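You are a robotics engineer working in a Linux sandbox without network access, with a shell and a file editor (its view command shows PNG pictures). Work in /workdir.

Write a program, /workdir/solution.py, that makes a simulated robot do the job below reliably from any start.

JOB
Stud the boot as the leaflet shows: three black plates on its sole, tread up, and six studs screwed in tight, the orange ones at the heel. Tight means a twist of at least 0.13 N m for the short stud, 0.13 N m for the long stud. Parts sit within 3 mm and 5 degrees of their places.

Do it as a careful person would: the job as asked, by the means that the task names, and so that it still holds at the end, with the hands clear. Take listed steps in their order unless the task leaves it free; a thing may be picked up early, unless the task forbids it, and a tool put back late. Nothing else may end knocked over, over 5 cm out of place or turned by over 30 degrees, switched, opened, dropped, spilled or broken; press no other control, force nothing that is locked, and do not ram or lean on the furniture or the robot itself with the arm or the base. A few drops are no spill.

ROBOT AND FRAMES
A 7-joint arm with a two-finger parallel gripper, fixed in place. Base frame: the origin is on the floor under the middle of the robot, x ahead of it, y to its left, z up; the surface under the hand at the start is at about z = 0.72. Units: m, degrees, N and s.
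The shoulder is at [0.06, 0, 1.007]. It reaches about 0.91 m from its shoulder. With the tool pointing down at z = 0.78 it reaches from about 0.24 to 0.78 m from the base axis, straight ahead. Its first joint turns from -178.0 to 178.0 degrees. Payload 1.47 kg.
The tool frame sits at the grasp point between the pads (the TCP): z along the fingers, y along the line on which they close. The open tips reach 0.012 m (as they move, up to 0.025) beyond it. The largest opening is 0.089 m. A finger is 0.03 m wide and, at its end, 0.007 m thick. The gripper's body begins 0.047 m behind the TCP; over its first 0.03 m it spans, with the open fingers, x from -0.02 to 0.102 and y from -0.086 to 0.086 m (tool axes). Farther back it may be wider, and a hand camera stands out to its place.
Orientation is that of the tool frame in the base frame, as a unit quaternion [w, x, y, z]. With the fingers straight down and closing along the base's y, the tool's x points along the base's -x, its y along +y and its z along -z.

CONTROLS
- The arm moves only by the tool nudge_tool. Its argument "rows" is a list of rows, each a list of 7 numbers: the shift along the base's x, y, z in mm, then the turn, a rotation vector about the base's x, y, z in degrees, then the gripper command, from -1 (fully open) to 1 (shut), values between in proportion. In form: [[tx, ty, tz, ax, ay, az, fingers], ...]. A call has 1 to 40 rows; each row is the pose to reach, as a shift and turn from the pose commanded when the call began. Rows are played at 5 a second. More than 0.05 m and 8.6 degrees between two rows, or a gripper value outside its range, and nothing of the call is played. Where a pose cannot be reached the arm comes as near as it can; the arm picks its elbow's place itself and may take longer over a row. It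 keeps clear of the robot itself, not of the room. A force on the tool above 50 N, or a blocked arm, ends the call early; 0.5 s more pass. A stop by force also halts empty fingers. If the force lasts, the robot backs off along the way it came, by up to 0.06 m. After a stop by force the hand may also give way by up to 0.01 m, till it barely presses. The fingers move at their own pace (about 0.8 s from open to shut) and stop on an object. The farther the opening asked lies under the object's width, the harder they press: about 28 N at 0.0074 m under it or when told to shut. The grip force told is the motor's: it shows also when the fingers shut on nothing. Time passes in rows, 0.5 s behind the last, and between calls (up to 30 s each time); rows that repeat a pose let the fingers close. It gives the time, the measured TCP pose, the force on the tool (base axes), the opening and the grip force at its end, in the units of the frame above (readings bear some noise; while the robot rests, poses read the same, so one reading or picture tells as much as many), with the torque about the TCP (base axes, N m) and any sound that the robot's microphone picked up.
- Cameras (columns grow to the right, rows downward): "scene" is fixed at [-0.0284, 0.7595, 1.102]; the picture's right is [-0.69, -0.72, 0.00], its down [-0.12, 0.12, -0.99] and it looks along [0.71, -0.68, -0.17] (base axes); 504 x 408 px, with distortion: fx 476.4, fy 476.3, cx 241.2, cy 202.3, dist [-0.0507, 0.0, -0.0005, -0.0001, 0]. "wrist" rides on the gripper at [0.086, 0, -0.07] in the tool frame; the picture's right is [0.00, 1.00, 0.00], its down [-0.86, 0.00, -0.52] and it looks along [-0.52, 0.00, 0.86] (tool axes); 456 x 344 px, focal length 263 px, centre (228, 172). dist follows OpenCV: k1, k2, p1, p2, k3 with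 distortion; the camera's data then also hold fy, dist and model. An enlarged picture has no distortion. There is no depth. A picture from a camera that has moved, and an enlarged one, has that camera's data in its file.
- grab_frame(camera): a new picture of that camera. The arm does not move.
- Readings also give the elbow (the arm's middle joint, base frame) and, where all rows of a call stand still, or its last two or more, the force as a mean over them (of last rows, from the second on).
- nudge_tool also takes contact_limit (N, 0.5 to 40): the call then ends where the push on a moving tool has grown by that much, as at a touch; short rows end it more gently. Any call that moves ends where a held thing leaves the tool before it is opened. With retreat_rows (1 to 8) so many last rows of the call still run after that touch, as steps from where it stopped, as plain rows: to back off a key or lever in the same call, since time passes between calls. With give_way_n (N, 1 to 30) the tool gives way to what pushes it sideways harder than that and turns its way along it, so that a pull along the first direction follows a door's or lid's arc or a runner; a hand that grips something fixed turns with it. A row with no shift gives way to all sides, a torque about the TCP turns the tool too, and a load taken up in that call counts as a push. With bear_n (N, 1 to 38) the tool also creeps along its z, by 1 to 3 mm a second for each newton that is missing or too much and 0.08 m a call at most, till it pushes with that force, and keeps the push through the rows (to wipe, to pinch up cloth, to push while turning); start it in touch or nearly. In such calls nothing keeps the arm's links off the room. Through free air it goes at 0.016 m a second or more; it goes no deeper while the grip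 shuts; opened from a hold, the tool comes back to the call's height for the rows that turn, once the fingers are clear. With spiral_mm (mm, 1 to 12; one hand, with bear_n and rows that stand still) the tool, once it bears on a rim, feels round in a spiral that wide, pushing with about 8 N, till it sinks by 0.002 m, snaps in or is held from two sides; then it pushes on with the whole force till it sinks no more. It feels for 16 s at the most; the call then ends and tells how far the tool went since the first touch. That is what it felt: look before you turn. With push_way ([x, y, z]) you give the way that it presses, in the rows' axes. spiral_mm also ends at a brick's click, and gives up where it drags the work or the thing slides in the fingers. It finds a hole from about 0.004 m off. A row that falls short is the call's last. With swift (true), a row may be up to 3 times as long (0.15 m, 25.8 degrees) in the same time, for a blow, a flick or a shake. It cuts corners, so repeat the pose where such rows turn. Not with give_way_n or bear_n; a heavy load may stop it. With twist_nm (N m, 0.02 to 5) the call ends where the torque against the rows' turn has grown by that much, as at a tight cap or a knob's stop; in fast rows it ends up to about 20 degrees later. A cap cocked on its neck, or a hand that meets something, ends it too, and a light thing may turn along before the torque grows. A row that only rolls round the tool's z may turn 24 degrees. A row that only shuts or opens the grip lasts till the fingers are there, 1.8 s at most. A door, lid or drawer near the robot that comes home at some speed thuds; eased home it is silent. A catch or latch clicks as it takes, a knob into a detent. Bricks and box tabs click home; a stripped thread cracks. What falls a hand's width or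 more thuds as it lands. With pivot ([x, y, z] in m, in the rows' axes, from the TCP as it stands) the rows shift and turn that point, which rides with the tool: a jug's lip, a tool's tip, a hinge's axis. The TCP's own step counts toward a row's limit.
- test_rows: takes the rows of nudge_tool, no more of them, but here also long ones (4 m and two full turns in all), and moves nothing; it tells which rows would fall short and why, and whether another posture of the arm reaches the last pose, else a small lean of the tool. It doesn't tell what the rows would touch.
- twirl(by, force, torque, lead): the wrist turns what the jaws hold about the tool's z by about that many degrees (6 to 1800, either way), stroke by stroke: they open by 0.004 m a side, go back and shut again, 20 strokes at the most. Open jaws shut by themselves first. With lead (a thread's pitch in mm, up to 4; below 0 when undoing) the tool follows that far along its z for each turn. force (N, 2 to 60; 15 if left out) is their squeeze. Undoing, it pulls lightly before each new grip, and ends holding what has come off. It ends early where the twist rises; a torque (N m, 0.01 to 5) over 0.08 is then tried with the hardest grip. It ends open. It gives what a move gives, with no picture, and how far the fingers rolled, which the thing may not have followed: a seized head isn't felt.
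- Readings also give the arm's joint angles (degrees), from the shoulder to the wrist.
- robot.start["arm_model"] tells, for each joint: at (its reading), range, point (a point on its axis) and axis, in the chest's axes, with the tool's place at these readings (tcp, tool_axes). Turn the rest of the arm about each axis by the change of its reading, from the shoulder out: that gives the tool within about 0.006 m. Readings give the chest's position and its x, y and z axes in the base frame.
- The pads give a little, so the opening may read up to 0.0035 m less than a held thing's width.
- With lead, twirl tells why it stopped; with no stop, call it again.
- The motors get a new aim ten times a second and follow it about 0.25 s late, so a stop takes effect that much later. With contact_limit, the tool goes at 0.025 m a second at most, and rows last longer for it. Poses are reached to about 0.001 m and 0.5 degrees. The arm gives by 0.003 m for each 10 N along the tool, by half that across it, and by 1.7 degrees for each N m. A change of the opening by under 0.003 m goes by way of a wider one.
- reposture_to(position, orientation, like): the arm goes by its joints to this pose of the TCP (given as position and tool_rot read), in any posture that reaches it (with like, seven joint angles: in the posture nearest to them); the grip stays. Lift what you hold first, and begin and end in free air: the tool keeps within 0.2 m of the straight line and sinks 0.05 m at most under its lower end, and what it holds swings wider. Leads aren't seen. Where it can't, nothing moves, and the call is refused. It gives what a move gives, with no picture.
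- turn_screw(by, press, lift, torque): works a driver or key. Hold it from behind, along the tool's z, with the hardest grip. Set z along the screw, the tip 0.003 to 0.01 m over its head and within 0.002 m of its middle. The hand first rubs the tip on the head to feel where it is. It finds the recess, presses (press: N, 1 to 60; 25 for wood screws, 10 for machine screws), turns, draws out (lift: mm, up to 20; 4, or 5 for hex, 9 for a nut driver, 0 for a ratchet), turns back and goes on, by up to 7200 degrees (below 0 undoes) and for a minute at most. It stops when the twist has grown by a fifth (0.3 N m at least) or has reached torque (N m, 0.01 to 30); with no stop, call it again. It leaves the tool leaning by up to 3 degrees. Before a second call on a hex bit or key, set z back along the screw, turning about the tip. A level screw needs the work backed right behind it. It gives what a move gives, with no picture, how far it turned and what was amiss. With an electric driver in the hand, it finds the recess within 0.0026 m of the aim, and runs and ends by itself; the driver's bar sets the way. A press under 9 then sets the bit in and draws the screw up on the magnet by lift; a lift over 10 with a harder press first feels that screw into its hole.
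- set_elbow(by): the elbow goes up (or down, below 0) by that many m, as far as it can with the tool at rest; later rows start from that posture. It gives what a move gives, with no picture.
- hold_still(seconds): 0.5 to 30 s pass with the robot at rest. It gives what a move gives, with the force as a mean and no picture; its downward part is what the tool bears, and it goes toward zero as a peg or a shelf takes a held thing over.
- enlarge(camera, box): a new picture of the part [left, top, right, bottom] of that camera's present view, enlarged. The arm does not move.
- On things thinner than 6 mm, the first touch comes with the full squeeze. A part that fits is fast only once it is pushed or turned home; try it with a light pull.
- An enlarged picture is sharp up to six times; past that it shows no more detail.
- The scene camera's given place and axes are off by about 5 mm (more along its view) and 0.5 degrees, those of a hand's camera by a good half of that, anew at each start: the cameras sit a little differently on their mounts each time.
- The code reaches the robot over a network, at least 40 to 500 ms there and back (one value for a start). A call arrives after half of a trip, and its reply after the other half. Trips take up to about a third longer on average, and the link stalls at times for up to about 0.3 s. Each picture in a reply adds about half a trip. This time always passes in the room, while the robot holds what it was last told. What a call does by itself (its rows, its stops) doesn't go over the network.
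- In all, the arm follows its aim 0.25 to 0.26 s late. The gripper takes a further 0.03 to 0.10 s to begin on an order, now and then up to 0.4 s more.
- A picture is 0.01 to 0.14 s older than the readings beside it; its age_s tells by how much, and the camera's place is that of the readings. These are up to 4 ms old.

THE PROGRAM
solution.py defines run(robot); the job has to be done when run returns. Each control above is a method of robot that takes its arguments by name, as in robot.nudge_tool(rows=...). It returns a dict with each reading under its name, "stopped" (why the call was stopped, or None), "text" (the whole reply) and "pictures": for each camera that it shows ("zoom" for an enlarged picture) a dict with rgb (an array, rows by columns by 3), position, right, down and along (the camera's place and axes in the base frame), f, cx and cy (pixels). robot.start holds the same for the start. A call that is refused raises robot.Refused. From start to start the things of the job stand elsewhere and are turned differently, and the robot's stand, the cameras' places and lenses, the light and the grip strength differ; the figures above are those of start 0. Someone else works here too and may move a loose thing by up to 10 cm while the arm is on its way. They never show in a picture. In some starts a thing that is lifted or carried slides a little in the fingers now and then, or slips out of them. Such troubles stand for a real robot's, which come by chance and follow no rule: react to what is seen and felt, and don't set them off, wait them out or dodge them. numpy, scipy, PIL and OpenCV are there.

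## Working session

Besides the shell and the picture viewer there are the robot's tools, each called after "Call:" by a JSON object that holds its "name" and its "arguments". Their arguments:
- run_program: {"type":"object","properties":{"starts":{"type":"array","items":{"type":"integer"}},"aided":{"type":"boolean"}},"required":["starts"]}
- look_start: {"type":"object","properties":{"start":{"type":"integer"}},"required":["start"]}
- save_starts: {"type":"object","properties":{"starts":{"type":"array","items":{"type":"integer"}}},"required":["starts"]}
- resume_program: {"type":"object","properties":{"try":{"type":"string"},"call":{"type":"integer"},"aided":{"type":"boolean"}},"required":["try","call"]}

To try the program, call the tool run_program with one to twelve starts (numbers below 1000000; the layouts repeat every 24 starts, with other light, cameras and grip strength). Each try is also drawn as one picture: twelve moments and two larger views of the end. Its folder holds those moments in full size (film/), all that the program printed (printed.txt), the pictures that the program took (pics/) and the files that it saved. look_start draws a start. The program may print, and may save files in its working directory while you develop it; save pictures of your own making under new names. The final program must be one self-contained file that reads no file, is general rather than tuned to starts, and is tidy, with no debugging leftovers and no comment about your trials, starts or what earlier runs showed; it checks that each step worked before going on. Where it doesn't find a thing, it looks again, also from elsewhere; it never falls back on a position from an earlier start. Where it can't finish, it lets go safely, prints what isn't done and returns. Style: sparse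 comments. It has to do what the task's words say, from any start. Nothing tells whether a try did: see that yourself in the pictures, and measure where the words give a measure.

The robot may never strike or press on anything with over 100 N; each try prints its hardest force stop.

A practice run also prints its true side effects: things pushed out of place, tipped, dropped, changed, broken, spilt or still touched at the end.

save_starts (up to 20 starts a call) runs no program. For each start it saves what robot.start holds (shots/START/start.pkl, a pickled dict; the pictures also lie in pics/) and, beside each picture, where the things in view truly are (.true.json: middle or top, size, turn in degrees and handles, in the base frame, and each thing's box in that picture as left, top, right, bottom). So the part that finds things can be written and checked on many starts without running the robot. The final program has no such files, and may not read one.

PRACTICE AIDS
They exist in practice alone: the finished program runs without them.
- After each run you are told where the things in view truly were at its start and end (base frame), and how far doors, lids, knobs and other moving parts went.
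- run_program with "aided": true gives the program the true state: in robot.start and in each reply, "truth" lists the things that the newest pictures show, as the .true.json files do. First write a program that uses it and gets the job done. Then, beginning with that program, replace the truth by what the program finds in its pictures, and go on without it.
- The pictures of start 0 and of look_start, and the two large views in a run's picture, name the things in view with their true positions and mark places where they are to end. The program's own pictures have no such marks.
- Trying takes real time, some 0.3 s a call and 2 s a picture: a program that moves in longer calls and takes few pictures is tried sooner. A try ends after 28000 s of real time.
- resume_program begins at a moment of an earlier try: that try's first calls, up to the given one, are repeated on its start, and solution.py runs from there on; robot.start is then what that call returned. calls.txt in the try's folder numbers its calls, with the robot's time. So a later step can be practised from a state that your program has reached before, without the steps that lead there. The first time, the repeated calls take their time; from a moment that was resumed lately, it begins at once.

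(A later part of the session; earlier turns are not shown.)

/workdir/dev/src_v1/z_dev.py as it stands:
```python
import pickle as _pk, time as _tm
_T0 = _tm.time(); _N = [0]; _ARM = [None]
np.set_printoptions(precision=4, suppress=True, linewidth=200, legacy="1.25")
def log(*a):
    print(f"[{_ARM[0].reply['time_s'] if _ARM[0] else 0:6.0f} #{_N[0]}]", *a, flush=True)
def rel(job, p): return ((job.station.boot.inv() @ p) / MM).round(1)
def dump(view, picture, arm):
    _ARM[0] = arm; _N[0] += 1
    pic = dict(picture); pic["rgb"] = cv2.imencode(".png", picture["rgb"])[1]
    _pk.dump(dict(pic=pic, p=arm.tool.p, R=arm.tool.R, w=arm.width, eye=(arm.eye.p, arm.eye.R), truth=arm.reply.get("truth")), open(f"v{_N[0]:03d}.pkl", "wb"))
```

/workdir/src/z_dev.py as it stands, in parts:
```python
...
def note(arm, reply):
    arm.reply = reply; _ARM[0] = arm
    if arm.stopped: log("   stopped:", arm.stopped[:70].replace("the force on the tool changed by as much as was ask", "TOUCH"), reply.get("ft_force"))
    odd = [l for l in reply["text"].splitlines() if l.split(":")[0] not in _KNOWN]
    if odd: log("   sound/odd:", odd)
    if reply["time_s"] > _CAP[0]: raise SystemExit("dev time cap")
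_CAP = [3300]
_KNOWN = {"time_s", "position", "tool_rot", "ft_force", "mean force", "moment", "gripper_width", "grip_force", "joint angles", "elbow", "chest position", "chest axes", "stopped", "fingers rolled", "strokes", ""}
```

Call:
{"name": "run_program", "arguments": {"starts": [39,41,45,28,40,36], "aided": true}}

```text
start 39: the program ran to its end; ended at 1133 s after 560 calls; force stops 0; side effects: none; picture: runs/017_start39/film.png
truly, at the start (base frame, m): toe plate middle [0.53, 0.21, 0.746], turned -2.0 degrees; heel plate middle [0.61, 0.215, 0.746], turned 3.0 degrees; ball plate middle [0.69, 0.208, 0.746], turned 0.0 degrees; short stud middle [0.498, -0.225, 0.742], turned 157.0 degrees; short stud middle [0.554, -0.208, 0.742], turned -16.0 degrees; short stud middle [0.616, -0.427, 0.729], turned 174.0 degrees; short stud middle [0.65, -0.405, 0.731], turned 29.0 degrees; long stud middle [0.465, -0.268, 0.745], turned -12.0 degrees; long stud middle [0.679, -0.24, 0.75], turned -5.0 degrees; boot on its last middle [0.605, -0.03, 0.818], turned -90.0 degrees
truly, at the end (base frame, m): toe plate middle [0.53, 0.21, 0.746], turned -2.0 degrees; heel plate middle [0.605, 0.073, 0.902], turned -92.0 degrees; ball plate middle [0.69, 0.208, 0.746], turned 0.0 degrees; short stud middle [0.497, -0.225, 0.742], turned 157.0 degrees; short stud middle [0.553, -0.208, 0.742], turned -16.0 degrees; short stud middle [0.616, -0.427, 0.729], turned 174.0 degrees; short stud middle [0.65, -0.405, 0.731], turned 29.0 degrees; long stud middle [0.584, 0.073, 0.913], turned -68.0 degrees; long stud middle [0.627, 0.072, 0.913], turned -11.0 degrees; boot on its last middle [0.604, -0.03, 0.818], turned -91.0 degrees; boot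 stud work board middle [0.605, -0.03, 0.731], turned -90.0 degrees
The boot is studded.

start 41: the program ran to its end; ended at 1122 s after 584 calls; force stops 0; side effects: none; picture: runs/017_start41/film.png
truly, at the start (base frame, m): toe plate middle [0.53, 0.26, 0.746], turned -2.0 degrees; heel plate middle [0.61, 0.265, 0.746], turned 3.0 degrees; ball plate middle [0.69, 0.258, 0.746], turned 0.0 degrees; short stud middle [0.577, -0.154, 0.739], turned -11.0 degrees; short stud middle [0.617, -0.19, 0.748], turned -73.0 degrees; short stud middle [0.617, -0.252, 0.748], turned -56.0 degrees; short stud middle [0.721, -0.269, 0.742], turned -69.0 degrees; long stud middle [0.57, -0.284, 0.745], turned 35.0 degrees; long stud middle [0.747, -0.11, 0.745], turned -64.0 degrees; boot on its last middle [0.605, 0.02, 0.818], turned -90.0 degrees
truly, at the end (base frame, m): toe plate middle [0.53, 0.26, 0.746], turned -2.0 degrees; heel plate middle [0.606, 0.123, 0.902], turned -92.0 degrees; ball plate middle [0.69, 0.258, 0.746], turned 0.0 degrees; short stud middle [0.577, -0.154, 0.739], turned -11.0 degrees; short stud middle [0.617, -0.19, 0.748], turned -73.0 degrees; short stud middle [0.617, -0.252, 0.748], turned -56.0 degrees; short stud middle [0.721, -0.269, 0.742], turned -69.0 degrees; long stud middle [0.627, 0.123, 0.913], turned 58.0 degrees; long stud middle [0.584, 0.123, 0.913], turned 141.0 degrees; boot on its last middle [0.604, 0.021, 0.818], turned -91.0 degrees; boot stud work board middle [0.605, 0.02, 0.731], turned -90.0 degrees
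The boot is studded.

start 45: the program ran to its end; ended at 1083 s after 563 calls; force stops 0; side effects: none; picture: runs/017_start45/film.png
truly, at the start (base frame, m): toe plate middle [0.53, 0.26, 0.746], turned -2.0 degrees; heel plate middle [0.61, 0.265, 0.746], turned 3.0 degrees; ball plate middle [0.69, 0.258, 0.746], turned 0.0 degrees; short stud middle [0.448, -0.219, 0.731], turned 43.0 degrees; short stud middle [0.617, -0.19, 0.748], turned -73.0 degrees; short stud middle [0.623, -0.281, 0.742], turned -20.0 degrees; short stud middle [0.649, -0.349, 0.731], turned 89.0 degrees; long stud middle [0.555, -0.309, 0.745], turned 4.0 degrees; long stud middle [0.679, -0.19, 0.75], turned -5.0 degrees
truly, at the end (base frame, m): toe plate middle [0.53, 0.26, 0.746], turned -2.0 degrees; heel plate middle [0.606, 0.122, 0.902], turned -92.0 degrees; ball plate middle [0.69, 0.258, 0.746], turned 0.0 degrees; short stud middle [0.448, -0.219, 0.731], turned 43.0 degrees; short stud middle [0.617, -0.19, 0.748], turned -73.0 degrees; short stud middle [0.623, -0.281, 0.742], turned -20.0 degrees; short stud middle [0.649, -0.349, 0.731], turned 89.0 degrees; long stud middle [0.585, 0.122, 0.913], turned -3.0 degrees; long stud middle [0.628, 0.122, 0.913], turned -5.0 degrees; boot on its last middle [0.605, 0.02, 0.818], turned -91.0 degrees; boot stud work board middle [0.605, 0.02, 0.731], turned -90.0 degrees
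The boot is studded.

start 28: the program ran to its end; ended at 1247 s after 631 calls; force stops 0; side effects: none; picture: runs/017_start28/film.png
truly, at the start (base frame, m): toe plate middle [0.53, 0.26, 0.746], turned -2.0 degrees; heel plate middle [0.61, 0.265, 0.746], turned 3.0 degrees; ball plate middle [0.69, 0.258, 0.746], turned 0.0 degrees; short stud middle [0.569, -0.154, 0.739], turned -98.0 degrees; short stud middle [0.628, -0.159, 0.742], turned 56.0 degrees; short stud middle [0.617, -0.252, 0.748], turned -56.0 degrees; short stud middle [0.669, -0.292, 0.742], turned 28.0 degrees; long stud middle [0.576, -0.311, 0.745], turned -45.0 degrees; long stud middle [0.772, -0.223, 0.729], turned 172.0 degrees; boot on its last middle [0.605, 0.02, 0.818], turned -90.0 degrees; boot stud work board middle [0.605, 0.02, 0.731], turned -90.0 degrees
truly, at the end (base frame, m): toe plate middle [0.53, 0.26, 0.746], turned -2.0 degrees; heel plate middle [0.604, 0.123, 0.902], turned -92.0 degrees; ball plate middle [0.69, 0.258, 0.746], turned 0.0 degrees; short stud middle [0.568, -0.154, 0.739], turned -98.0 degrees; short stud middle [0.627, -0.159, 0.742], turned 56.0 degrees; short stud middle [0.616, -0.252, 0.748], turned -56.0 degrees; short stud middle [0.668, -0.292, 0.742], turned 28.0 degrees; long stud middle [0.583, 0.123, 0.913], turned -123.0 degrees; long stud middle [0.626, 0.123, 0.913], turned 175.0 degrees; boot on its last middle [0.603, 0.021, 0.818], turned -90.0 degrees; boot stud work board middle [0.604, 0.02, 0.731], turned -90.0 degrees
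The boot is studded.

start 40: the program ran to its end; ended at 1107 s after 590 calls; force stops 0; side effects: none; picture: runs/017_start40/film.png
truly, at the start (base frame, m): toe plate middle [0.53, 0.46, 0.746], turned -2.0 degrees; heel plate middle [0.61, 0.465, 0.746], turned 3.0 degrees; ball plate middle [0.69, 0.458, 0.746], turned 0.0 degrees; short stud middle [0.519, -0.005, 0.742], turned 17.0 degrees; short stud middle [0.621, 0.039, 0.742], turned 156.0 degrees; short stud middle [0.638, -0.09, 0.739], turned 161.0 degrees; short stud middle [0.749, -0.119, 0.742], turned 117.0 degrees; long stud middle [0.549, -0.096, 0.74], turned -165.0 degrees; long stud middle [0.778, 0.049, 0.729], turned 153.0 degrees
truly, at the end (base frame, m): toe plate middle [0.53, 0.46, 0.746], turned -2.0 degrees; heel plate middle [0.61, 0.465, 0.746], turned 3.0 degrees; ball plate middle [0.605, 0.202, 0.902], turned -91.0 degrees; short stud middle [0.629, 0.202, 0.911], turned 7.0 degrees; short stud middle [0.621, 0.039, 0.742], turned 156.0 degrees; short stud middle [0.637, -0.09, 0.739], turned 161.0 degrees; short stud middle [0.581, 0.203, 0.911], turned 132.0 degrees; long stud middle [0.549, -0.096, 0.74], turned -165.0 degrees; long stud middle [0.778, 0.049, 0.729], turned 153.0 degrees; boot on its last middle [0.605, 0.22, 0.818], turned -91.0 degrees; boot stud work board middle [0.605, 0.22, 0.731], turned -90.0 degrees
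The boot is studded.

start 36: the program ran to its end; ended at 1011 s after 565 calls; force stops 0; side effects: none; picture: runs/017_start36/film.png
truly, at the start (base frame, m): toe plate middle [0.53, 0.36, 0.746], turned -2.0 degrees; heel plate middle [0.61, 0.366, 0.746], turned 3.0 degrees; ball plate middle [0.69, 0.358, 0.746], turned 0.0 degrees; short stud middle [0.465, -0.133, 0.742], turned -136.0 degrees; short stud middle [0.615, -0.05, 0.742], turned 88.0 degrees; short stud middle [0.561, -0.189, 0.739], turned 97.0 degrees; short stud middle [0.709, -0.196, 0.742], turned 85.0 degrees; long stud middle [0.501, -0.187, 0.745], turned -33.0 degrees; long stud middle [0.659, -0.047, 0.74], turned 95.0 degrees; boot on its last middle [0.605, 0.12, 0.818], turned -90.0 degrees
truly, at the end (base frame, m): toe plate middle [0.53, 0.36, 0.746], turned -2.0 degrees; heel plate middle [0.61, 0.366, 0.746], turned 3.0 degrees; ball plate middle [0.604, 0.102, 0.902], turned 89.0 degrees; short stud middle [0.581, 0.102, 0.911], turned -113.0 degrees; short stud middle [0.629, 0.102, 0.911], turned 124.0 degrees; short stud middle [0.561, -0.189, 0.739], turned 97.0 degrees; short stud middle [0.722, -0.172, 0.742], turned -121.0 degrees; long stud middle [0.501, -0.187, 0.745], turned -33.0 degrees; long stud middle [0.658, -0.047, 0.74], turned 95.0 degrees; boot on its last middle [0.605, 0.12, 0.818], turned -90.0 degrees; boot stud work board middle [0.605, 0.12, 0.731], turned -90.0 degrees
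The boot is studded.
```

```bash
cd /workdir; for s in 39 41 45 28 40 36; do echo == $s; grep -E "probe|sound|Trouble" runs/017_start$s/log.txt | sed -e 's/  */ /g' -e 's/^\[[^]]*\] probe//' | cut -c1-190; done
```

```text
== 39
[ 6 #0] sound/odd: ["joints allow a turn about the tool's z of: [130.0, -230.0]"]
[ 11 #1] sound/odd: ["joints allow a turn about the tool's z of: [220.0, -220.0]"]
[ 15 #2] sound/odd: ["joints allow a turn about the tool's z of: [220.0, -210.0]"]
[ 18 #3] sound/odd: ["joints allow a turn about the tool's z of: [200.0, -230.0]"]
[ 22 #4] sound/odd: ["joints allow a turn about the tool's z of: [230.0, -210.0]"]
[ 26 #5] sound/odd: ["joints allow a turn about the tool's z of: [180.0, -170.0]"]
[ 31 #6] sound/odd: ["joints allow a turn about the tool's z of: [280.0, -70.0]"]
[ 35 #7] sound/odd: ["joints allow a turn about the tool's z of: [240.0, -110.0]"]
[ 40 #8] sound/odd: ["joints allow a turn about the tool's z of: [120.0, -230.0]"]
[ 44 #9] sound/odd: ["joints allow a turn about the tool's z of: [80.0, -270.0]"]
[ 54 #10] sound/odd: ["joints allow a turn about the tool's z of: [270.0, -160.0]"]
[ 56 #11] sound/odd: ["joints allow a turn about the tool's z of: [270.0, -160.0]"]
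[ 63 #11] sound/odd: ["joints allow a turn about the tool's z of: [190.0, -240.0]"]
[ 72 #15] sound/odd: ["joints allow a turn about the tool's z of: [190.0, -240.0]"]
[ 76 #15] sound/odd: ["joints allow a turn about the tool's z of: [280.0, -130.0]"]
[ 80 #16] sound/odd: ["joints allow a turn about the tool's z of: [280.0, -130.0]"]
[ 82 #16] sound/odd: ["joints allow a turn about the tool's z of: [280.0, -130.0]"]
[ 84 #16] sound/odd: ["joints allow a turn about the tool's z of: [280.0, -130.0]"]
[ 86 #16] sound/odd: ["joints allow a turn about the tool's z of: [280.0, -130.0]"]
[ 88 #16] sound/odd: ["joints allow a turn about the tool's z of: [280.0, -130.0]"]
[ 89 #16] sound/odd: ["joints allow a turn about the tool's z of: [280.0, -130.0]"]
[ 91 #16] sound/odd: ["joints allow a turn about the tool's z of: [280.0, -130.0]"]
[ 98 #17] sound/odd: ["joints allow a turn about the tool's z of: [170.0, -190.0]"]
[ 101 #18] sound/odd: ["joints allow a turn about the tool's z of: [170.0, -190.0]"]
[ 103 #18] sound/odd: ["joints allow a turn about the tool's z of: [170.0, -190.0]"]
[ 104 #18] sound/odd: ["joints allow a turn about the tool's z of: [170.0, -190.0]"]
[ 106 #18] sound/odd: ["joints allow a turn about the tool's z of: [170.0, -190.0]"]
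[ 108 #18] sound/odd: ["joints allow a turn about the tool's z of: [170.0, -190.0]"]
[ 110 #18] sound/odd: ["joints allow a turn about the tool's z of: [170.0, -190.0]"]
[ 111 #18] sound/odd: ["joints allow a turn about the tool's z of: [170.0, -190.0]"]
[ 113 #18] sound/odd: ["joints allow a turn about the tool's z of: [170.0, -190.0]"]
[ 116 #19] sound/odd: ["joints allow a turn about the tool's z of: [170.0, -190.0]"]
[ 120 #19] sound/odd: ["joints allow a turn about the tool's z of: [220.0, -140.0]"]
[ 139 #26] sound/odd: ["joints allow a turn about the tool's z of: [220.0, -140.0]"]
[ 142 #26] sound/odd: ["joints allow a turn about the tool's z of: [270.0, -130.0]"]
[ 149 #27] sound/odd: ["joints allow a turn about the tool's z of: [270.0, -160.0]"]
[ 151 #27] sound/odd: ["joints allow a turn about the tool's z of: [270.0, -160.0]"]
[ 152 #27] sound/odd: ["joints allow a turn about the tool's z of: [270.0, -160.0]"]
[ 153 #27] sound/odd: ["joints allow a turn about the tool's z of: [270.0, -160.0]"]
[ 154 #27] sound/odd: ["joints allow a turn about the tool's z of: [270.0, -160.0]"]
[ 156 #27] sound/odd: ["joints allow a turn about the tool's z of: [270.0, -160.0]"]
[ 158 #27] sound/odd: ["joints allow a turn about the tool's z of: [270.0, -160.0]"]
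[ 159 #27] sound/odd: ["joints allow a turn about the tool's z of: [270.0, -160.0]"]
[ 161 #27] sound/odd: ["joints allow a turn about the tool's z of: [260.0, -130.0]"]
[ 169 #28] sound/odd: ["joints allow a turn about the tool's z of: [180.0, -180.0]"]
[ 174 #29] sound/odd: ["joints allow a turn about the tool's z of: [180.0, -180.0]"]
[ 176 #29] sound/odd: ["joints allow a turn about the tool's z of: [180.0, -180.0]"]
[ 178 #29] sound/odd: ["joints allow a turn about the tool's z of: [180.0, -180.0]", "stopped in row 6: the force on the tool changed by as much as was asked; the commanded pose now lies on 
 begin 7.1 [-23.0]
[ 221 #30] sound/odd: ["joints allow a turn about the tool's z of: [80.0, -280.0]"]
[ 270 #31] sound/odd: ["joints allow a turn about the tool's z of: [160.0, -200.0]"]
[ 271 #31] sound/odd: ["joints allow a turn about the tool's z of: [160.0, -200.0]"]
[ 273 #31] sound/odd: ["joints allow a turn about the tool's z of: [160.0, -200.0]"]
[ 274 #31] sound/odd: ["joints allow a turn about the tool's z of: [160.0, -200.0]"]
[ 321 #32] sound/odd: ["joints allow a turn about the tool's z of: [220.0, -140.0]"]
 snug 48.8 [-42.0]
[ 324 #32] sound/odd: ["joints allow a turn about the tool's z of: [220.0, -140.0]"]
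[ 334 #32] sound/odd: ["joints allow a turn about the tool's z of: [220.0, -140.0]"]
[ 335 #32] sound/odd: ["joints allow a turn about the tool's z of: [210.0, -150.0]"]
[ 343 #32] sound/odd: ["joints allow a turn about the tool's z of: [210.0, -150.0]"]
[ 352 #32] sound/odd: ["joints allow a turn about the tool's z of: [210.0, -150.0]"]
[ 360 #32] sound/odd: ["joints allow a turn about the tool's z of: [200.0, -150.0]"]
[ 368 #32] sound/odd: ["joints allow a turn about the tool's z of: [200.0, -150.0]"]
[ 376 #32] sound/odd: ["joints allow a turn about the tool's z of: [200.0, -160.0]"]
[ 385 #32] sound/odd: ["joints allow a turn about the tool's z of: [200.0, -160.0]"]
[ 393 #32] sound/odd: ["joints allow a turn about the tool's z of: [190.0, -160.0]"]
[ 402 #32] sound/odd: ["joints allow a turn about the tool's z of: [190.0, -160.0]"]
 0.004 [0.146 0.158 0.2 0.152 0.19 0.164 0.17 0.132] [17. 17. 17. 17.8 17.5 17.5 17.5 18. 18.4] 28.2 25.0
 yaw 0.0055 [-55.0]
[ 406 #32] sound/odd: ["joints allow a turn about the tool's z of: [200.0, -150.0]"]
[ 407 #32] sound/odd: ["joints allow a turn about the tool's z of: [200.0, -150.0]"]
[ 416 #32] sound/odd: ["joints allow a turn about the tool's z of: [200.0, -150.0]"]
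[ 417 #32] sound/odd: ["joints allow a turn about the tool's z of: [200.0, -150.0]"]
[ 425 #32] sound/odd: ["joints allow a turn about the tool's z of: [200.0, -160.0]"]
[ 434 #32] sound/odd: ["joints allow a turn about the tool's z of: [200.0, -160.0]"]
[ 442 #32] sound/odd: ["joints allow a turn about the tool's z of: [200.0, -160.0]"]
[ 450 #32] sound/odd: ["joints allow a turn about the tool's z of: [190.0, -160.0]"]
[ 458 #32] sound/odd: ["joints allow a turn about the tool's z of: [190.0, -170.0]"]
[ 467 #32] sound/odd: ["joints allow a turn about the tool's z of: [190.0, -170.0]"]
 -0.014 [0.188 0.196 0.178 0.176 0.222 0.18 ] [17.3 17.3 17.7 17.7 17.7 17.9 18.3] 28.2 19.6
 yaw 0.0055 [-60.0]
[ 471 #32] sound/odd: ["joints allow a turn about the tool's z of: [200.0, -160.0]"]
[ 480 #32] sound/odd: ["joints allow a turn about the tool's z of: [200.0, -160.0]"]
[ 481 #32] sound/odd: ["joints allow a turn about the tool's z of: [200.0, -160.0]"]
[ 489 #32] sound/odd: ["joints allow a turn about the tool's z of: [190.0, -160.0]"]
[ 498 #32] sound/odd: ["joints allow a turn about the tool's z of: [190.0, -160.0]"]
[ 506 #32] sound/odd: ["joints allow a turn about the tool's z of: [190.0, -170.0]"]
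[ 514 #32] sound/odd: ["joints allow a turn about the tool's z of: [190.0, -170.0]"]
[ 523 #32] sound/odd: ["joints allow a turn about the tool's z of: [180.0, -170.0]"]
[ 531 #32] sound/odd: ["joints allow a turn about the tool's z of: [180.0, -170.0]"]
 -0.004 [0.18 0.286 0.21 0.2 0.188 0.18 ] [17.4 17.4 17.7 17.7 18.2 18.2 18.4] 27.5 14.4
 yaw 0.0033 [-64.0]
[ 535 #32] sound/odd: ["joints allow a turn about the tool's z of: [190.0, -160.0]"]
[ 544 #32] sound/odd: ["joints allow a turn about the tool's z of: [190.0, -160.0]"]
[ 545 #32] sound/odd: ["joints allow a turn about the tool's z of: [190.0, -170.0]"]
[ 553 #32] sound/odd: ["joints allow a turn about the tool's z of: [190.0, -170.0]"]
[ 562 #32] sound/odd: ["joints allow a turn about the tool's z of: [190.0, -170.0]"]
[ 570 #32] sound/odd: ["joints allow a turn about the tool's z of: [180.0, -170.0]"]
[ 578 #32] sound/odd: ["joints allow a turn about the tool's z of: [180.0, -170.0]"]
[ 587 #32] sound/odd: ["joints allow a turn about the tool's z of: [180.0, -170.0]"]
 -0.004 [0.178 0.308 0.214 0.184 0.196] [17.3 17.6 17.6 18. 18. 18.3] 28.2 12.2
 yaw 0.0033 [-67.0]
[ 590 #32] sound/odd: ["joints allow a turn about the tool's z of: [190.0, -170.0]"]
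[ 592 #32] sound/odd: ["joints allow a turn about the tool's z of: [190.0, -170.0]"]
 twirl the twist at the wri [-68.0]
[ 606 #32] sound/odd: ["joints allow a turn about the tool's z of: [190.0, -170.0]"]
[ 608 #32] sound/odd: ["joints allow a turn about the tool's z of: [190.0, -170.0]"]
 twirl [-68.0]
[ 626 #32] sound/odd: ["joints allow a turn about the tool's z of: [130.0, -230.0]"]
[ 629 #32] sound/odd: ["joints allow a turn about the tool's z of: [170.0, -180.0]"]
[ 633 #32] sound/odd: ["joints allow a turn about the tool's z of: [170.0, -180.0]"]
[ 638 #32] sound/odd: ["joints allow a turn about the tool's z of: [180.0, -210.0]"]
[ 644 #33] sound/odd: ["joints allow a turn about the tool's z of: [180.0, -210.0]"]
[ 646 #33] sound/odd: ["joints allow a turn about the tool's z of: [180.0, -210.0]"]
[ 647 #33] sound/odd: ["joints allow a turn about the tool's z of: [180.0, -210.0]"]
[ 649 #33] sound/odd: ["joints allow a turn about the tool's z of: [180.0, -210.0]"]
[ 651 #33] sound/odd: ["joints allow a turn about the tool's z of: [180.0, -210.0]"]
[ 652 #33] sound/odd: ["joints allow a turn about the tool's z of: [180.0, -210.0]"]
[ 654 #33] sound/odd: ["joints allow a turn about the tool's z of: [180.0, -210.0]"]
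[ 663 #34] sound/odd: ["joints allow a turn about the tool's z of: [180.0, -180.0]"]
[ 667 #35] sound/odd: ["joints allow a turn about the tool's z of: [180.0, -180.0]"]
[ 669 #35] sound/odd: ["joints allow a turn about the tool's z of: [180.0, -180.0]"]
[ 670 #35] sound/odd: ["joints allow a turn about the tool's z of: [180.0, -180.0]"]
[ 672 #35] sound/odd: ["joints allow a turn about the tool's z of: [180.0, -180.0]", "stopped in row 5: the force on the tool changed by as much as was asked; the commanded pose now lies on 
 begin 6.7 [37.0]
[ 716 #36] sound/odd: ["joints allow a turn about the tool's z of: [80.0, -310.0]"]
[ 717 #36] sound/odd: ["joints allow a turn about the tool's z of: [80.0, -310.0]"]
[ 718 #36] sound/odd: ["joints allow a turn about the tool's z of: [80.0, -310.0]"]
[ 719 #36] sound/odd: ["joints allow a turn about the tool's z of: [80.0, -310.0]"]
[ 768 #37] sound/odd: ["joints allow a turn about the tool's z of: [160.0, -230.0]"]
[ 815 #38] sound/odd: ["joints allow a turn about the tool's z of: [220.0, -170.0]"]
 snug 47.3 [16.0]
[ 819 #38] sound/odd: ["joints allow a turn about the tool's z of: [220.0, -170.0]"]
[ 820 #38] sound/odd: ["joints allow a turn about the tool's z of: [220.0, -170.0]"]
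[ 829 #38] sound/odd: ["joints allow a turn about the tool's z of: [220.0, -170.0]"]
[ 831 #38] sound/odd: ["joints allow a turn about the tool's z of: [220.0, -150.0]"]
[ 839 #38] sound/odd: ["joints allow a turn about the tool's z of: [210.0, -180.0]"]
[ 847 #38] sound/odd: ["joints allow a turn about the tool's z of: [210.0, -180.0]"]
[ 856 #38] sound/odd: ["joints allow a turn about the tool's z of: [210.0, -160.0]"]
[ 864 #38] sound/odd: ["joints allow a turn about the tool's z of: [210.0, -160.0]"]
[ 872 #38] sound/odd: ["joints allow a turn about the tool's z of: [200.0, -160.0]"]
[ 880 #38] sound/odd: ["joints allow a turn about the tool's z of: [200.0, -190.0]"]
[ 889 #38] sound/odd: ["joints allow a turn about the tool's z of: [200.0, -170.0]"]
[ 897 #38] sound/odd: ["joints allow a turn about the tool's z of: [190.0, -170.0]"]
[ 906 #38] sound/odd: ["joints allow a turn about the tool's z of: [190.0, -170.0]"]
 0.01 [0.08 0.134 0.116 0.184 0.218 0.212 0.194 0.14 0.108] [17.2 17.2 17.2 17.5 17.7 17.7 17.7 18. 18. 18.4] 27.5 19.5
 yaw 0.0033 [1.0]
[ 910 #38] sound/odd: ["joints allow a turn about the tool's z of: [200.0, -160.0]"]
[ 919 #38] sound/odd: ["joints allow a turn about the tool's z of: [200.0, -160.0]"]
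[ 920 #38] sound/odd: ["joints allow a turn about the tool's z of: [200.0, -190.0]"]
[ 929 #38] sound/odd: ["joints allow a turn about the tool's z of: [200.0, -170.0]"]
[ 937 #38] sound/odd: ["joints allow a turn about the tool's z of: [200.0, -170.0]"]
[ 946 #38] sound/odd: ["joints allow a turn about the tool's z of: [200.0, -170.0]"]
[ 954 #38] sound/odd: ["joints allow a turn about the tool's z of: [190.0, -200.0]"]
[ 964 #38] sound/odd: ["joints allow a turn about the tool's z of: [190.0, -200.0]"]
 0.002 [0.172 0.158 0.184 0.128 0.2 ] [16.9 17.8 17.8 17.8 18. 18.7] 27.5 17.2
 yaw 0.0033 [-3.0]
[ 967 #38] sound/odd: ["joints allow a turn about the tool's z of: [200.0, -190.0]"]
[ 968 #38] sound/odd: ["joints allow a turn about the tool's z of: [200.0, -190.0]"]
[ 970 #38] sound/odd: ["joints allow a turn about the tool's z of: [200.0, -190.0]"]
[ 971 #38] sound/odd: ["joints allow a turn about the tool's z of: [200.0, -190.0]"]
[ 980 #38] sound/odd: ["joints allow a turn about the tool's z of: [200.0, -190.0]"]
[ 981 #38] sound/odd: ["joints allow a turn about the tool's z of: [200.0, -170.0]"]
[ 990 #38] sound/odd: ["joints allow a turn about the tool's z of: [200.0, -170.0]"]
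[ 998 #38] sound/odd: ["joints allow a turn about the tool's z of: [200.0, -170.0]"]
[ 1006 #38] sound/odd: ["joints allow a turn about the tool's z of: [190.0, -170.0]"]
[ 1015 #38] sound/odd: ["joints allow a turn about the tool's z of: [190.0, -200.0]"]
[ 1023 #38] sound/odd: ["joints allow a turn about the tool's z of: [190.0, -180.0]"]
[ 1032 #38] sound/odd: ["joints allow a turn about the tool's z of: [190.0, -180.0]"]
 0.012 [0.132 0.19 0.208 0.174 0.132 0.138] [16.7 17.3 17.6 17.6 17.8 17.8 18.5] 28.2 12.2
 yaw 0.0033 [-7.0]
[ 1036 #38] sound/odd: ["joints allow a turn about the tool's z of: [200.0, -170.0]"]
[ 1044 #38] sound/odd: ["joints allow a turn about the tool's z of: [200.0, -170.0]"]
[ 1046 #38] sound/odd: ["joints allow a turn about the tool's z of: [190.0, -170.0]"]
[ 1054 #38] sound/odd: ["joints allow a turn about the tool's z of: [190.0, -200.0]"]
[ 1062 #38] sound/odd: ["joints allow a turn about the tool's z of: [190.0, -200.0]"]
[ 1071 #38] sound/odd: ["joints allow a turn about the tool's z of: [190.0, -180.0]"]
[ 1080 #38] sound/odd: ["joints allow a turn about the tool's z of: [190.0, -180.0]"]
[ 1089 #38] sound/odd: ["joints allow a turn about the tool's z of: [190.0, -180.0]"]
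 0.004 [0.186 0.15 0.208 0.226 0.184] [17.1 17.7 17.7 18. 18. 18.3] 28.1 10.0
 yaw 0.0033 [-10.0]
[ 1093 #38] sound/odd: ["joints allow a turn about the tool's z of: [190.0, -170.0]"]
 twirl the twist at the wri [-10.0]
[ 1108 #38] sound/odd: ["joints allow a turn about the tool's z of: [190.0, -170.0]"]
 twirl [-11.0]
[ 1126 #38] sound/odd: ["joints allow a turn about the tool's z of: [130.0, -230.0]"]
< truncated lines 189-1103 >
...nk and bears a
[ 108 #18] sound/odd: ["joints allow a turn about the tool's z of: [170.0, -220.0]"]
[ 109 #18] sound/odd: ["joints allow a turn about the tool's z of: [170.0, -190.0]"]
[ 111 #18] sound/odd: ["joints allow a turn about the tool's z of: [170.0, -190.0]"]
[ 113 #19] sound/odd: ["joints allow a turn about the tool's z of: [170.0, -190.0]"]
[ 116 #19] sound/odd: ["joints allow a turn about the tool's z of: [230.0, -210.0]"]
[ 137 #27] sound/odd: ["joints allow a turn about the tool's z of: [230.0, -210.0]"]
[ 140 #27] sound/odd: ["joints allow a turn about the tool's z of: [140.0, -240.0]"]
[ 148 #28] sound/odd: ["joints allow a turn about the tool's z of: [140.0, -240.0]"]
[ 152 #28] sound/odd: ["joints allow a turn about the tool's z of: [150.0, -200.0]"]
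[ 158 #29] sound/odd: ["joints allow a turn about the tool's z of: [190.0, -250.0]"]
[ 160 #29] sound/odd: ["joints allow a turn about the tool's z of: [190.0, -250.0]"]
[ 161 #29] sound/odd: ["joints allow a turn about the tool's z of: [190.0, -250.0]"]
[ 162 #29] sound/odd: ["joints allow a turn about the tool's z of: [190.0, -250.0]"]
[ 164 #29] sound/odd: ["joints allow a turn about the tool's z of: [190.0, -250.0]"]
[ 165 #29] sound/odd: ["joints allow a turn about the tool's z of: [150.0, -200.0]"]
[ 173 #30] sound/odd: ["joints allow a turn about the tool's z of: [180.0, -180.0]"]
[ 176 #31] sound/odd: ["joints allow a turn about the tool's z of: [180.0, -180.0]"]
[ 178 #31] sound/odd: ["joints allow a turn about the tool's z of: [180.0, -180.0]"]
[ 179 #31] sound/odd: ["joints allow a turn about the tool's z of: [180.0, -180.0]"]
[ 181 #31] sound/odd: ["joints allow a turn about the tool's z of: [180.0, -180.0]"]
 begin 10.2 [-80.0]
[ 222 #32] sound/odd: ["joints allow a turn about the tool's z of: [80.0, -280.0]"]
[ 270 #33] sound/odd: ["joints allow a turn about the tool's z of: [160.0, -200.0]"]
[ 271 #33] sound/odd: ["joints allow a turn about the tool's z of: [160.0, -200.0]"]
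[ 272 #33] sound/odd: ["joints allow a turn about the tool's z of: [160.0, -200.0]"]
[ 274 #33] sound/odd: ["joints allow a turn about the tool's z of: [160.0, -200.0]"]
[ 320 #34] sound/odd: ["joints allow a turn about the tool's z of: [220.0, -140.0]"]
[ 321 #34] sound/odd: ["joints allow a turn about the tool's z of: [220.0, -140.0]"]
[ 322 #34] sound/odd: ["joints allow a turn about the tool's z of: [220.0, -140.0]"]
[ 323 #34] sound/odd: ["joints allow a turn about the tool's z of: [220.0, -140.0]"]
 snug 52.1 [-99.0]
[ 326 #34] sound/odd: ["joints allow a turn about the tool's z of: [220.0, -140.0]"]
[ 327 #34] sound/odd: ["joints allow a turn about the tool's z of: [220.0, -140.0]"]
[ 328 #34] sound/odd: ["joints allow a turn about the tool's z of: [220.0, -140.0]"]
[ 335 #34] sound/odd: ["joints allow a turn about the tool's z of: [220.0, -140.0]"]
[ 336 #34] sound/odd: ["joints allow a turn about the tool's z of: [210.0, -150.0]"]
[ 343 #34] sound/odd: ["joints allow a turn about the tool's z of: [210.0, -150.0]"]
[ 350 #34] sound/odd: ["joints allow a turn about the tool's z of: [210.0, -150.0]"]
[ 357 #34] sound/odd: ["joints allow a turn about the tool's z of: [200.0, -150.0]"]
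[ 364 #34] sound/odd: ["joints allow a turn about the tool's z of: [200.0, -150.0]"]
 -0.004 [0.114 0.104 0.118 0.152] [17.3 17.5 18.2 18.2 18.5] 23.0 38.2
 yaw 0.0055 [-103.0]
[ 367 #34] sound/odd: ["joints allow a turn about the tool's z of: [210.0, -140.0]"]
[ 368 #34] sound/odd: ["joints allow a turn about the tool's z of: [210.0, -140.0]"]
[ 369 #34] sound/odd: ["joints allow a turn about the tool's z of: [210.0, -140.0]"]
[ 370 #34] sound/odd: ["joints allow a turn about the tool's z of: [210.0, -140.0]"]
[ 377 #34] sound/odd: ["joints allow a turn about the tool's z of: [210.0, -140.0]"]
[ 378 #34] sound/odd: ["joints allow a turn about the tool's z of: [210.0, -150.0]"]
[ 385 #34] sound/odd: ["joints allow a turn about the tool's z of: [210.0, -150.0]"]
[ 392 #34] sound/odd: ["joints allow a turn about the tool's z of: [210.0, -150.0]"]
[ 398 #34] sound/odd: ["joints allow a turn about the tool's z of: [210.0, -150.0]"]
[ 405 #34] sound/odd: ["joints allow a turn about the tool's z of: [200.0, -150.0]"]
[ 412 #34] sound/odd: ["joints allow a turn about the tool's z of: [200.0, -160.0]"]
[ 419 #34] sound/odd: ["joints allow a turn about the tool's z of: [200.0, -160.0]"]
 -0.016 [0.114 0.168 0.168 0.14 0.134 0.088] [16.4 17.2 17.3 17.7 17.9 17.9 18.3] 23.1 33.4
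 yaw 0.0055 [-106.0]
[ 422 #34] sound/odd: ["joints allow a turn about the tool's z of: [210.0, -150.0]"]
[ 423 #34] sound/odd: ["joints allow a turn about the tool's z of: [210.0, -150.0]"]
[ 424 #34] sound/odd: ["joints allow a turn about the tool's z of: [210.0, -150.0]"]
[ 425 #34] sound/odd: ["joints allow a turn about the tool's z of: [210.0, -150.0]"]
[ 432 #34] sound/odd: ["joints allow a turn about the tool's z of: [210.0, -150.0]"]
[ 433 #34] sound/odd: ["joints allow a turn about the tool's z of: [210.0, -150.0]"]
[ 440 #34] sound/odd: ["joints allow a turn about the tool's z of: [200.0, -150.0]"]
[ 447 #34] sound/odd: ["joints allow a turn about the tool's z of: [200.0, -150.0]"]
[ 454 #34] sound/odd: ["joints allow a turn about the tool's z of: [200.0, -160.0]"]
[ 460 #34] sound/odd: ["joints allow a turn about the tool's z of: [200.0, -160.0]"]
[ 467 #34] sound/odd: ["joints allow a turn about the tool's z of: [200.0, -160.0]"]
 -0.008 [0.12 0.202 0.238 0.152 0.114] [16.8 16.8 17.7 17.7 17.9 18.5] 23.0 31.6
 yaw 0.0033 [-110.0]
[ 470 #34] sound/odd: ["joints allow a turn about the tool's z of: [210.0, -150.0]"]
[ 471 #34] sound/odd: ["joints allow a turn about the tool's z of: [210.0, -150.0]"]
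[ 478 #34] sound/odd: ["joints allow a turn about the tool's z of: [210.0, -150.0]"]
[ 480 #34] sound/odd: ["joints allow a turn about the tool's z of: [200.0, -150.0]"]
[ 486 #34] sound/odd: ["joints allow a turn about the tool's z of: [200.0, -150.0]"]
[ 493 #34] sound/odd: ["joints allow a turn about the tool's z of: [200.0, -160.0]"]
[ 500 #34] sound/odd: ["joints allow a turn about the tool's z of: [200.0, -160.0]"]
[ 506 #34] sound/odd: ["joints allow a turn about the tool's z of: [200.0, -160.0]"]
[ 513 #34] sound/odd: ["joints allow a turn about the tool's z of: [190.0, -160.0]"]
[ 520 #34] sound/odd: ["joints allow a turn about the tool's z of: [190.0, -170.0]"]
[ 527 #34] sound/odd: ["joints allow a turn about the tool's z of: [190.0, -170.0]"]
 0.004 [0.066 0.16 0.178 0.172 0.108 0.128 0.142] [16.7 17. 17.5 17.6 18.1 18.1 18.2 18.6] 22.6 23.7
 yaw 0.0033 [-113.0]
[ 530 #34] sound/odd: ["joints allow a turn about the tool's z of: [200.0, -160.0]"]
[ 531 #34] sound/odd: ["joints allow a turn about the tool's z of: [200.0, -160.0]"]
 twirl [-113.0]
[ 540 #34] sound/odd: ["joints allow a turn about the tool's z of: [140.0, -220.0]"]
 twirl [-113.0]
[ 550 #34] sound/odd: ["joints allow a turn about the tool's z of: [80.0, -280.0]"]
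[ 554 #34] sound/odd: ["joints allow a turn about the tool's z of: [180.0, -180.0]"]
[ 558 #34] sound/odd: ["joints allow a turn about the tool's z of: [180.0, -180.0]"]
[ 562 #34] sound/odd: ["joints allow a turn about the tool's z of: [150.0, -250.0]"]
[ 567 #35] sound/odd: ["joints allow a turn about the tool's z of: [150.0, -250.0]"]
[ 569 #35] sound/odd: ["joints allow a turn about the tool's z of: [150.0, -250.0]"]
[ 570 #35] sound/odd: ["joints allow a turn about the tool's z of: [150.0, -250.0]"]
[ 572 #35] sound/odd: ["joints allow a turn about the tool's z of: [150.0, -250.0]"]
[ 573 #35] sound/odd: ["joints allow a turn about the tool's z of: [150.0, -250.0]"]
[ 575 #35] sound/odd: ["joints allow a turn about the tool's z of: [150.0, -250.0]"]
[ 580 #36] sound/odd: ["joints allow a turn about the tool's z of: [160.0, -250.0]"]
[ 586 #37] sound/odd: ["joints allow a turn about the tool's z of: [170.0, -240.0]"]
[ 590 #38] sound/odd: ["joints allow a turn about the tool's z of: [190.0, -230.0]"]
[ 594 #39] sound/odd: ["joints allow a turn about the tool's z of: [190.0, -230.0]"]
[ 596 #39] sound/odd: ["joints allow a turn about the tool's z of: [190.0, -230.0]"]
[ 597 #39] sound/odd: ["joints allow a turn about the tool's z of: [190.0, -230.0]"]
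[ 598 #39] sound/odd: ["joints allow a turn about the tool's z of: [190.0, -230.0]"]
[ 600 #39] sound/odd: ["joints allow a turn about the tool's z of: [190.0, -230.0]"]
[ 601 #39] sound/odd: ["joints allow a turn about the tool's z of: [190.0, -230.0]"]
[ 603 #39] sound/odd: ["joints allow a turn about the tool's z of: [190.0, -230.0]"]
[ 608 #40] sound/odd: ["joints allow a turn about the tool's z of: [190.0, -230.0]"]
[ 611 #40] sound/odd: ["joints allow a turn about the tool's z of: [200.0, -230.0]"]
[ 616 #41] sound/odd: ["joints allow a turn about the tool's z of: [190.0, -240.0]"]
[ 618 #41] sound/odd: ["joints allow a turn about the tool's z of: [190.0, -240.0]"]
[ 619 #41] sound/odd: ["joints allow a turn about the tool's z of: [190.0, -240.0]"]
[ 620 #41] sound/odd: ["joints allow a turn about the tool's z of: [190.0, -240.0]"]
[ 621 #41] sound/odd: ["joints allow a turn about the tool's z of: [190.0, -240.0]"]
[ 623 #41] sound/odd: ["joints allow a turn about the tool's z of: [190.0, -240.0]"]
[ 624 #41] sound/odd: ["joints allow a turn about the tool's z of: [190.0, -240.0]"]
[ 626 #41] sound/odd: ["joints allow a turn about the tool's z of: [190.0, -230.0]"]
[ 632 #42] sound/odd: ["joints allow a turn about the tool's z of: [180.0, -180.0]"]
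[ 635 #43] sound/odd: ["joints allow a turn about the tool's z of: [180.0, -210.0]"]
[ 636 #43] sound/odd: ["joints allow a turn about the tool's z of: [180.0, -210.0]"]
[ 638 #43] sound/odd: ["joints allow a turn about the tool's z of: [180.0, -210.0]", "stopped in row 5: the force on the tool changed by as much as was asked; the commanded pose now lies on 
 begin 9.1 [159.0]
[ 680 #44] sound/odd: ["joints allow a turn about the tool's z of: [80.0, -310.0]"]
[ 680 #44] sound/odd: ["joints allow a turn about the tool's z of: [80.0, -310.0]"]
[ 682 #44] sound/odd: ["joints allow a turn about the tool's z of: [80.0, -310.0]"]
[ 683 #44] sound/odd: ["joints allow a turn about the tool's z of: [80.0, -310.0]"]
[ 731 #45] sound/odd: ["joints allow a turn about the tool's z of: [160.0, -230.0]"]
[ 777 #46] sound/odd: ["joints allow a turn about the tool's z of: [160.0, -230.0]"]
 snug -10.4 [139.0]
[ 780 #46] sound/odd: ["joints allow a turn about the tool's z of: [160.0, -230.0]"]
[ 781 #46] sound/odd: ["joints allow a turn about the tool's z of: [160.0, -230.0]"]
[ 782 #46] sound/odd: ["joints allow a turn about the tool's z of: [160.0, -230.0]"]
[ 783 #46] sound/odd: ["joints allow a turn about the tool's z of: [160.0, -230.0]"]
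[ 790 #46] sound/odd: ["joints allow a turn about the tool's z of: [160.0, -230.0]"]
[ 791 #46] sound/odd: ["joints allow a turn about the tool's z of: [160.0, -210.0]"]
[ 798 #46] sound/odd: ["joints allow a turn about the tool's z of: [150.0, -240.0]"]
[ 805 #46] sound/odd: ["joints allow a turn about the tool's z of: [150.0, -220.0]"]
[ 812 #46] sound/odd: ["joints allow a turn about the tool's z of: [150.0, -220.0]"]
[ 819 #46] sound/odd: ["joints allow a turn about the tool's z of: [150.0, -220.0]"]
 -0.004 [0.136 0.12 0.114 0.14 ] [17.2 17.6 18.1 18.1 18.4] 22.6 -24.4
 yaw 0.0033 [135.0]
[ 822 #46] sound/odd: ["joints allow a turn about the tool's z of: [160.0, -210.0]"]
[ 823 #46] sound/odd: ["joints allow a turn about the tool's z of: [160.0, -210.0]"]
[ 824 #46] sound/odd: ["joints allow a turn about the tool's z of: [160.0, -210.0]"]
[ 825 #46] sound/odd: ["joints allow a turn about the tool's z of: [160.0, -210.0]"]
[ 832 #46] sound/odd: ["joints allow a turn about the tool's z of: [160.0, -210.0]"]
[ 833 #46] sound/odd: ["joints allow a turn about the tool's z of: [180.0, -230.0]"]
[ 840 #46] sound/odd: ["joints allow a turn about the tool's z of: [150.0, -240.0]"]
[ 846 #46] sound/odd: ["joints allow a turn about the tool's z of: [150.0, -240.0]"]
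[ 853 #46] sound/odd: ["joints allow a turn about the tool's z of: [150.0, -220.0]"]
[ 860 #46] sound/odd: ["joints allow a turn about the tool's z of: [150.0, -220.0]"]
[ 867 #46] sound/odd: ["joints allow a turn about the tool's z of: [140.0, -240.0]"]
[ 874 #46] sound/odd: ["joints allow a turn about the tool's z of: [140.0, -230.0]"]
[ 880 #46] sound/odd: ["joints allow a turn about the tool's z of: [140.0, -230.0]"]
[ 887 #46] sound/odd: ["joints allow a turn about the tool's z of: [140.0, -230.0]"]
 -0.008 [0.112 0.152 0.206 0.122 0.128 0.134 0.144 0.04 ] [17.4 17.4 17.6 17.6 18.1 18. 18.1 18.1 18.8] 22.8 -35.4
 yaw 0.0033 [128.0]
[ 890 #46] sound/odd: ["joints allow a turn about the tool's z of: [150.0, -220.0]"]
[ 891 #46] sound/odd: ["joints allow a turn about the tool's z of: [150.0, -220.0]"]
[ 892 #46] sound/odd: ["joints allow a turn about the tool's z of: [150.0, -220.0]"]
[ 893 #46] sound/odd: ["joints allow a turn about the tool's z of: [150.0, -220.0]"]
[ 900 #46] sound/odd: ["joints allow a turn about the tool's z of: [150.0, -220.0]"]
[ 902 #46] sound/odd: ["joints allow a turn about the tool's z of: [140.0, -240.0]"]
[ 908 #46] sound/odd: ["joints allow a turn about the tool's z of: [140.0, -250.0]"]
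[ 915 #46] sound/odd: ["joints allow a turn about the tool's z of: [140.0, -230.0]"]
[ 922 #46] sound/odd: ["joints allow a turn about the tool's z of: [140.0, -230.0]"]
 -0.006 [0.14 0.166 0.136] [17.7 18.2 18.2 18.4] 23.2 -32.0
 yaw 0.0033 [127.0]
[ 925 #46] sound/odd: ["joints allow a turn about the tool's z of: [150.0, -220.0]"]
[ 933 #46] sound/odd: ["joints allow a turn about the tool's z of: [150.0, -220.0]"]
[ 934 #46] sound/odd: ["joints allow a turn about the tool's z of: [150.0, -220.0]"]
[ 941 #46] sound/odd: ["joints allow a turn about the tool's z of: [150.0, -220.0]"]
[ 948 #46] sound/odd: ["joints allow a turn about the tool's z of: [140.0, -240.0]"]
[ 955 #46] sound/odd: ["joints allow a turn about the tool's z of: [140.0, -250.0]"]
[ 961 #46] sound/odd: ["joints allow a turn about the tool's z of: [140.0, -230.0]"]
[ 969 #46] sound/odd: ["joints allow a turn about the tool's z of: [140.0, -230.0]"]
 0.0 [0.12 0.158 0.17 0.15 0.138] [16.9 17.1 17.7 17.7 18. 18.5] 23.0 -33.7
 yaw 0.0033 [125.0]
[ 972 #46] sound/odd: ["joints allow a turn about the tool's z of: [150.0, -220.0]"]
[ 973 #46] sound/odd: ["joints allow a turn about the tool's z of: [150.0, -220.0]"]
 twirl [125.0]
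[ 990 #46] sound/odd: ["joints allow a turn about the tool's z of: [90.0, -280.0]"]
[ 992 #46] sound/odd: ["joints allow a turn about the tool's z of: [90.0, -280.0]"]
 twirl [124.0]
[ 1002 #46] sound/odd: ["joints allow a turn about the tool's z of: [30.0, -340.0]"]
[ 1008 #46] sound/odd: ["joints allow a turn about the tool's z of: [180.0, -210.0]"]
[ 1011 #46] sound/odd: ["joints allow a turn about the tool's z of: [210.0, -230.0]"]
```

```bash
cd /workdir && sed -i 's/_KNOWN = {"time_s"/_KNOWN = {"joints allow a turn about the tool'"'"'s z of", "time_s"/; s/if l.split(":")\[0\] not in _KNOWN\]/if l.split(":")[0] not in _KNOWN and not l.startswith("stopped")]/' src/z_dev.py
for s in 41 45 28 40; do echo == $s; grep -E " probe " runs/017_start$s/log.txt | sed -e 's/  */ /g' -e 's/^\[[^]]*\] probe//' -e 's/\[1[67][^]]*\]//' | tr '\n' '|' | sed -e 's/| yaw/ =>/g' -e 's/|/\n/g' | cut -c1-130; done; grep -h "sound/odd" runs/017*/log.txt | sed -e 's/^[^]]*\] *//' -e 's/"joints allow[^"]*"//' | cut -c1-70 | sed 's/[0-9]\+/N/g' | sort | uniq -c | sort -rn | head
```

```text
== 41
 begin 12.1 [-18.0]
 snug 12.5 
 -0.014 [0.148 0.24 0.164 0.14 0.132 0.124 0.14 ]  25.2 -8.9 => 0.0055 [152.0]
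 -0.008 [0.158 0.222 0.192 0.15 0.142 0.188]  25.9 -14.3 => 0.0055 [147.0]
 0.018 [0.136 0.172 0.142 0.112 0.124]  25.9 -16.4 => 0.0033 [144.0]
 -0.002 [0.172 0.202 0.222 0.152 0.13 ]  26.1 -18.1 => 0.0033 [141.0]
 twirl the twist at the wri [141.0]
 twirl [140.0]
 begin 11.0 [101.0]
 snug 49.5 [79.0]
 0.014 [0.124 0.118 0.118 0.15 0.102 0.096 0.104]  26.3 28.1 => 0.0033 [68.0]
 -0.01 [0.192 0.26 0.232 0.166 0.124 0.176]  26.0 23.3 => 0.0033 [64.0]
 0.002 [0.186 0.236 0.192 0.23 ]  25.9 24.2 => 0.0033 [61.0]
 0.006 [0.08 0.172 0.14 0.2 0.128 0.166 0.078]  25.8 16.3 => 0.0033 [59.0]
 twirl [58.0]
 twirl [58.0]
== 45
 begin 11.9 [42.0]
 snug -6.2 [23.0]
 0.01 [0.106 0.12 0.122 0.138 0.168 0.13 0.124 0.154]  27.5 -29.9 => 0.0055 [9.0]
 -0.004 [0.152 0.162 0.194 0.18 0.182 0.174]  27.8 -34.6 => 0.0055 [5.0]
 -0.012 [0.166 0.186 0.244 0.226 0.184 0.208]  27.4 -39.2 => 0.0033 [1.0]
 -0.006 [0.196 0.216 0.236 0.204 0.212 0.2 ]  27.4 -44.2 => 0.0033 [-3.0]
 twirl the twist at the wri [-3.0]
 twirl the twist at the wri [-3.0]
 begin 11.0 [41.0]
 snug -8.7 [21.0]
 -0.002 [0.136 0.134 0.146 0.144 0.18 0.166 0.158 0.168 0.142]  27.9 -36.9 => 0.0033 [5.0]
 0.006 [0.176 0.18 0.156 0.168 0.162]  27.8 -39.2 => 0.0033 [1.0]
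 0.01 [0.168 0.198 0.184 0.178 0.158 0.162 0.174]  28.6 -47.4 => 0.0033 [-3.0]
 -0.012 [0.196 0.194 0.198]  27.5 -44.7 => 0.0033 [-4.0]
 twirl the twist at the wri [-4.0]
 twirl the twist at the wri [-5.0]
== 28
 begin 12.0 [-78.0]
 snug 55.3 [-95.0]
 -0.012 [0.088 0.17 0.142 0.142 0.124 0.2 0.16 0.168 0.188]  26.9 27.7 => 0.0055 [-111.0]
 0.014 [0.16 0.178 0.168 0.136 0.122]  28.1 25.4 => 0.0055 [-115.0]
 0.0 [0.134 0.2 0.21 0.23 0.198 0.178]  27.8 20.9 => 0.0033 [-119.0]
 -0.002 [0.134 0.2 0.212 0.196 0.12 0.154]  27.3 16.1 => 0.0033 [-123.0]
 twirl the twist at the wri [-123.0]
 twirl [-123.0]
 begin 11.1 [-139.0]
 snug 50.6 [-160.0]
 -0.018 [0.176 0.126 0.156 0.218 0.152 0.222 0.128 0.216 0.184 0.212]  28.0 18.6 => 0.0033 [-176.0]
 0.002 [0.146 0.182 0.136]  27.4 22.0 => 0.0033 [-178.0]
 -0.004 [0.134 0.244 0.244 0.236 0.158 0.218]  27.8 17.1 => 0.0033 
 0.02 [0.188 0.232 0.176 0.18 0.174]  27.8 15.5 => 0.0033 
 twirl the twist at the wri 
 twirl the twist at the wri 
== 40
 begin 19.3 
 snug 2.9 [152.0]
 0.002 [0.144 0.158 0.166 0.122 0.114 0.136 0.144 0.112]  27.9 -20.9 => 0.0055 [142.0]
 0.002 [0.182 0.14 0.12 0.136 0.152]  27.7 -22.7 => 0.0055 [139.0]
 0.0 [0.208 0.212 0.168 0.17 0.148]  27.9 -25.0 => 0.0033 [135.0]
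 -0.02 [0.178 0.21 0.2 0.192 0.194]  27.7 -26.9 => 0.0033 [133.0]
 twirl the twist at the wri [132.0]
 twirl [132.0]
 begin 17.8 [47.0]
 snug -2.1 [26.0]
 0.022 [0.124 0.14 0.188 0.164 0.124 0.126 0.124 0.132]  27.6 -26.1 => 0.0033 
 -0.006 [0.218 0.164 0.188 0.148 0.154]  27.3 -28.0 => 0.0033 [13.0]
 0.002 [0.178 0.182 0.184 0.166 0.172]  28.0 -30.2 => 0.0033 [10.0]
 0.014 [0.154 0.182 0.17 0.16 0.162]  27.8 -32.5 => 0.0033 [7.0]
 twirl [7.0]
 twirl the twist at the wri [7.0]
   1123 sound/odd: []
     13 sound/odd: [, "stopped in row N: the force on the tool changed by as m
      2 sound/odd: [, 'the tool went since the first touch: [-N.N, N.N, 
      1 sound/odd: [, 'the tool went since the first touch: [-N.N, -N.N,
```

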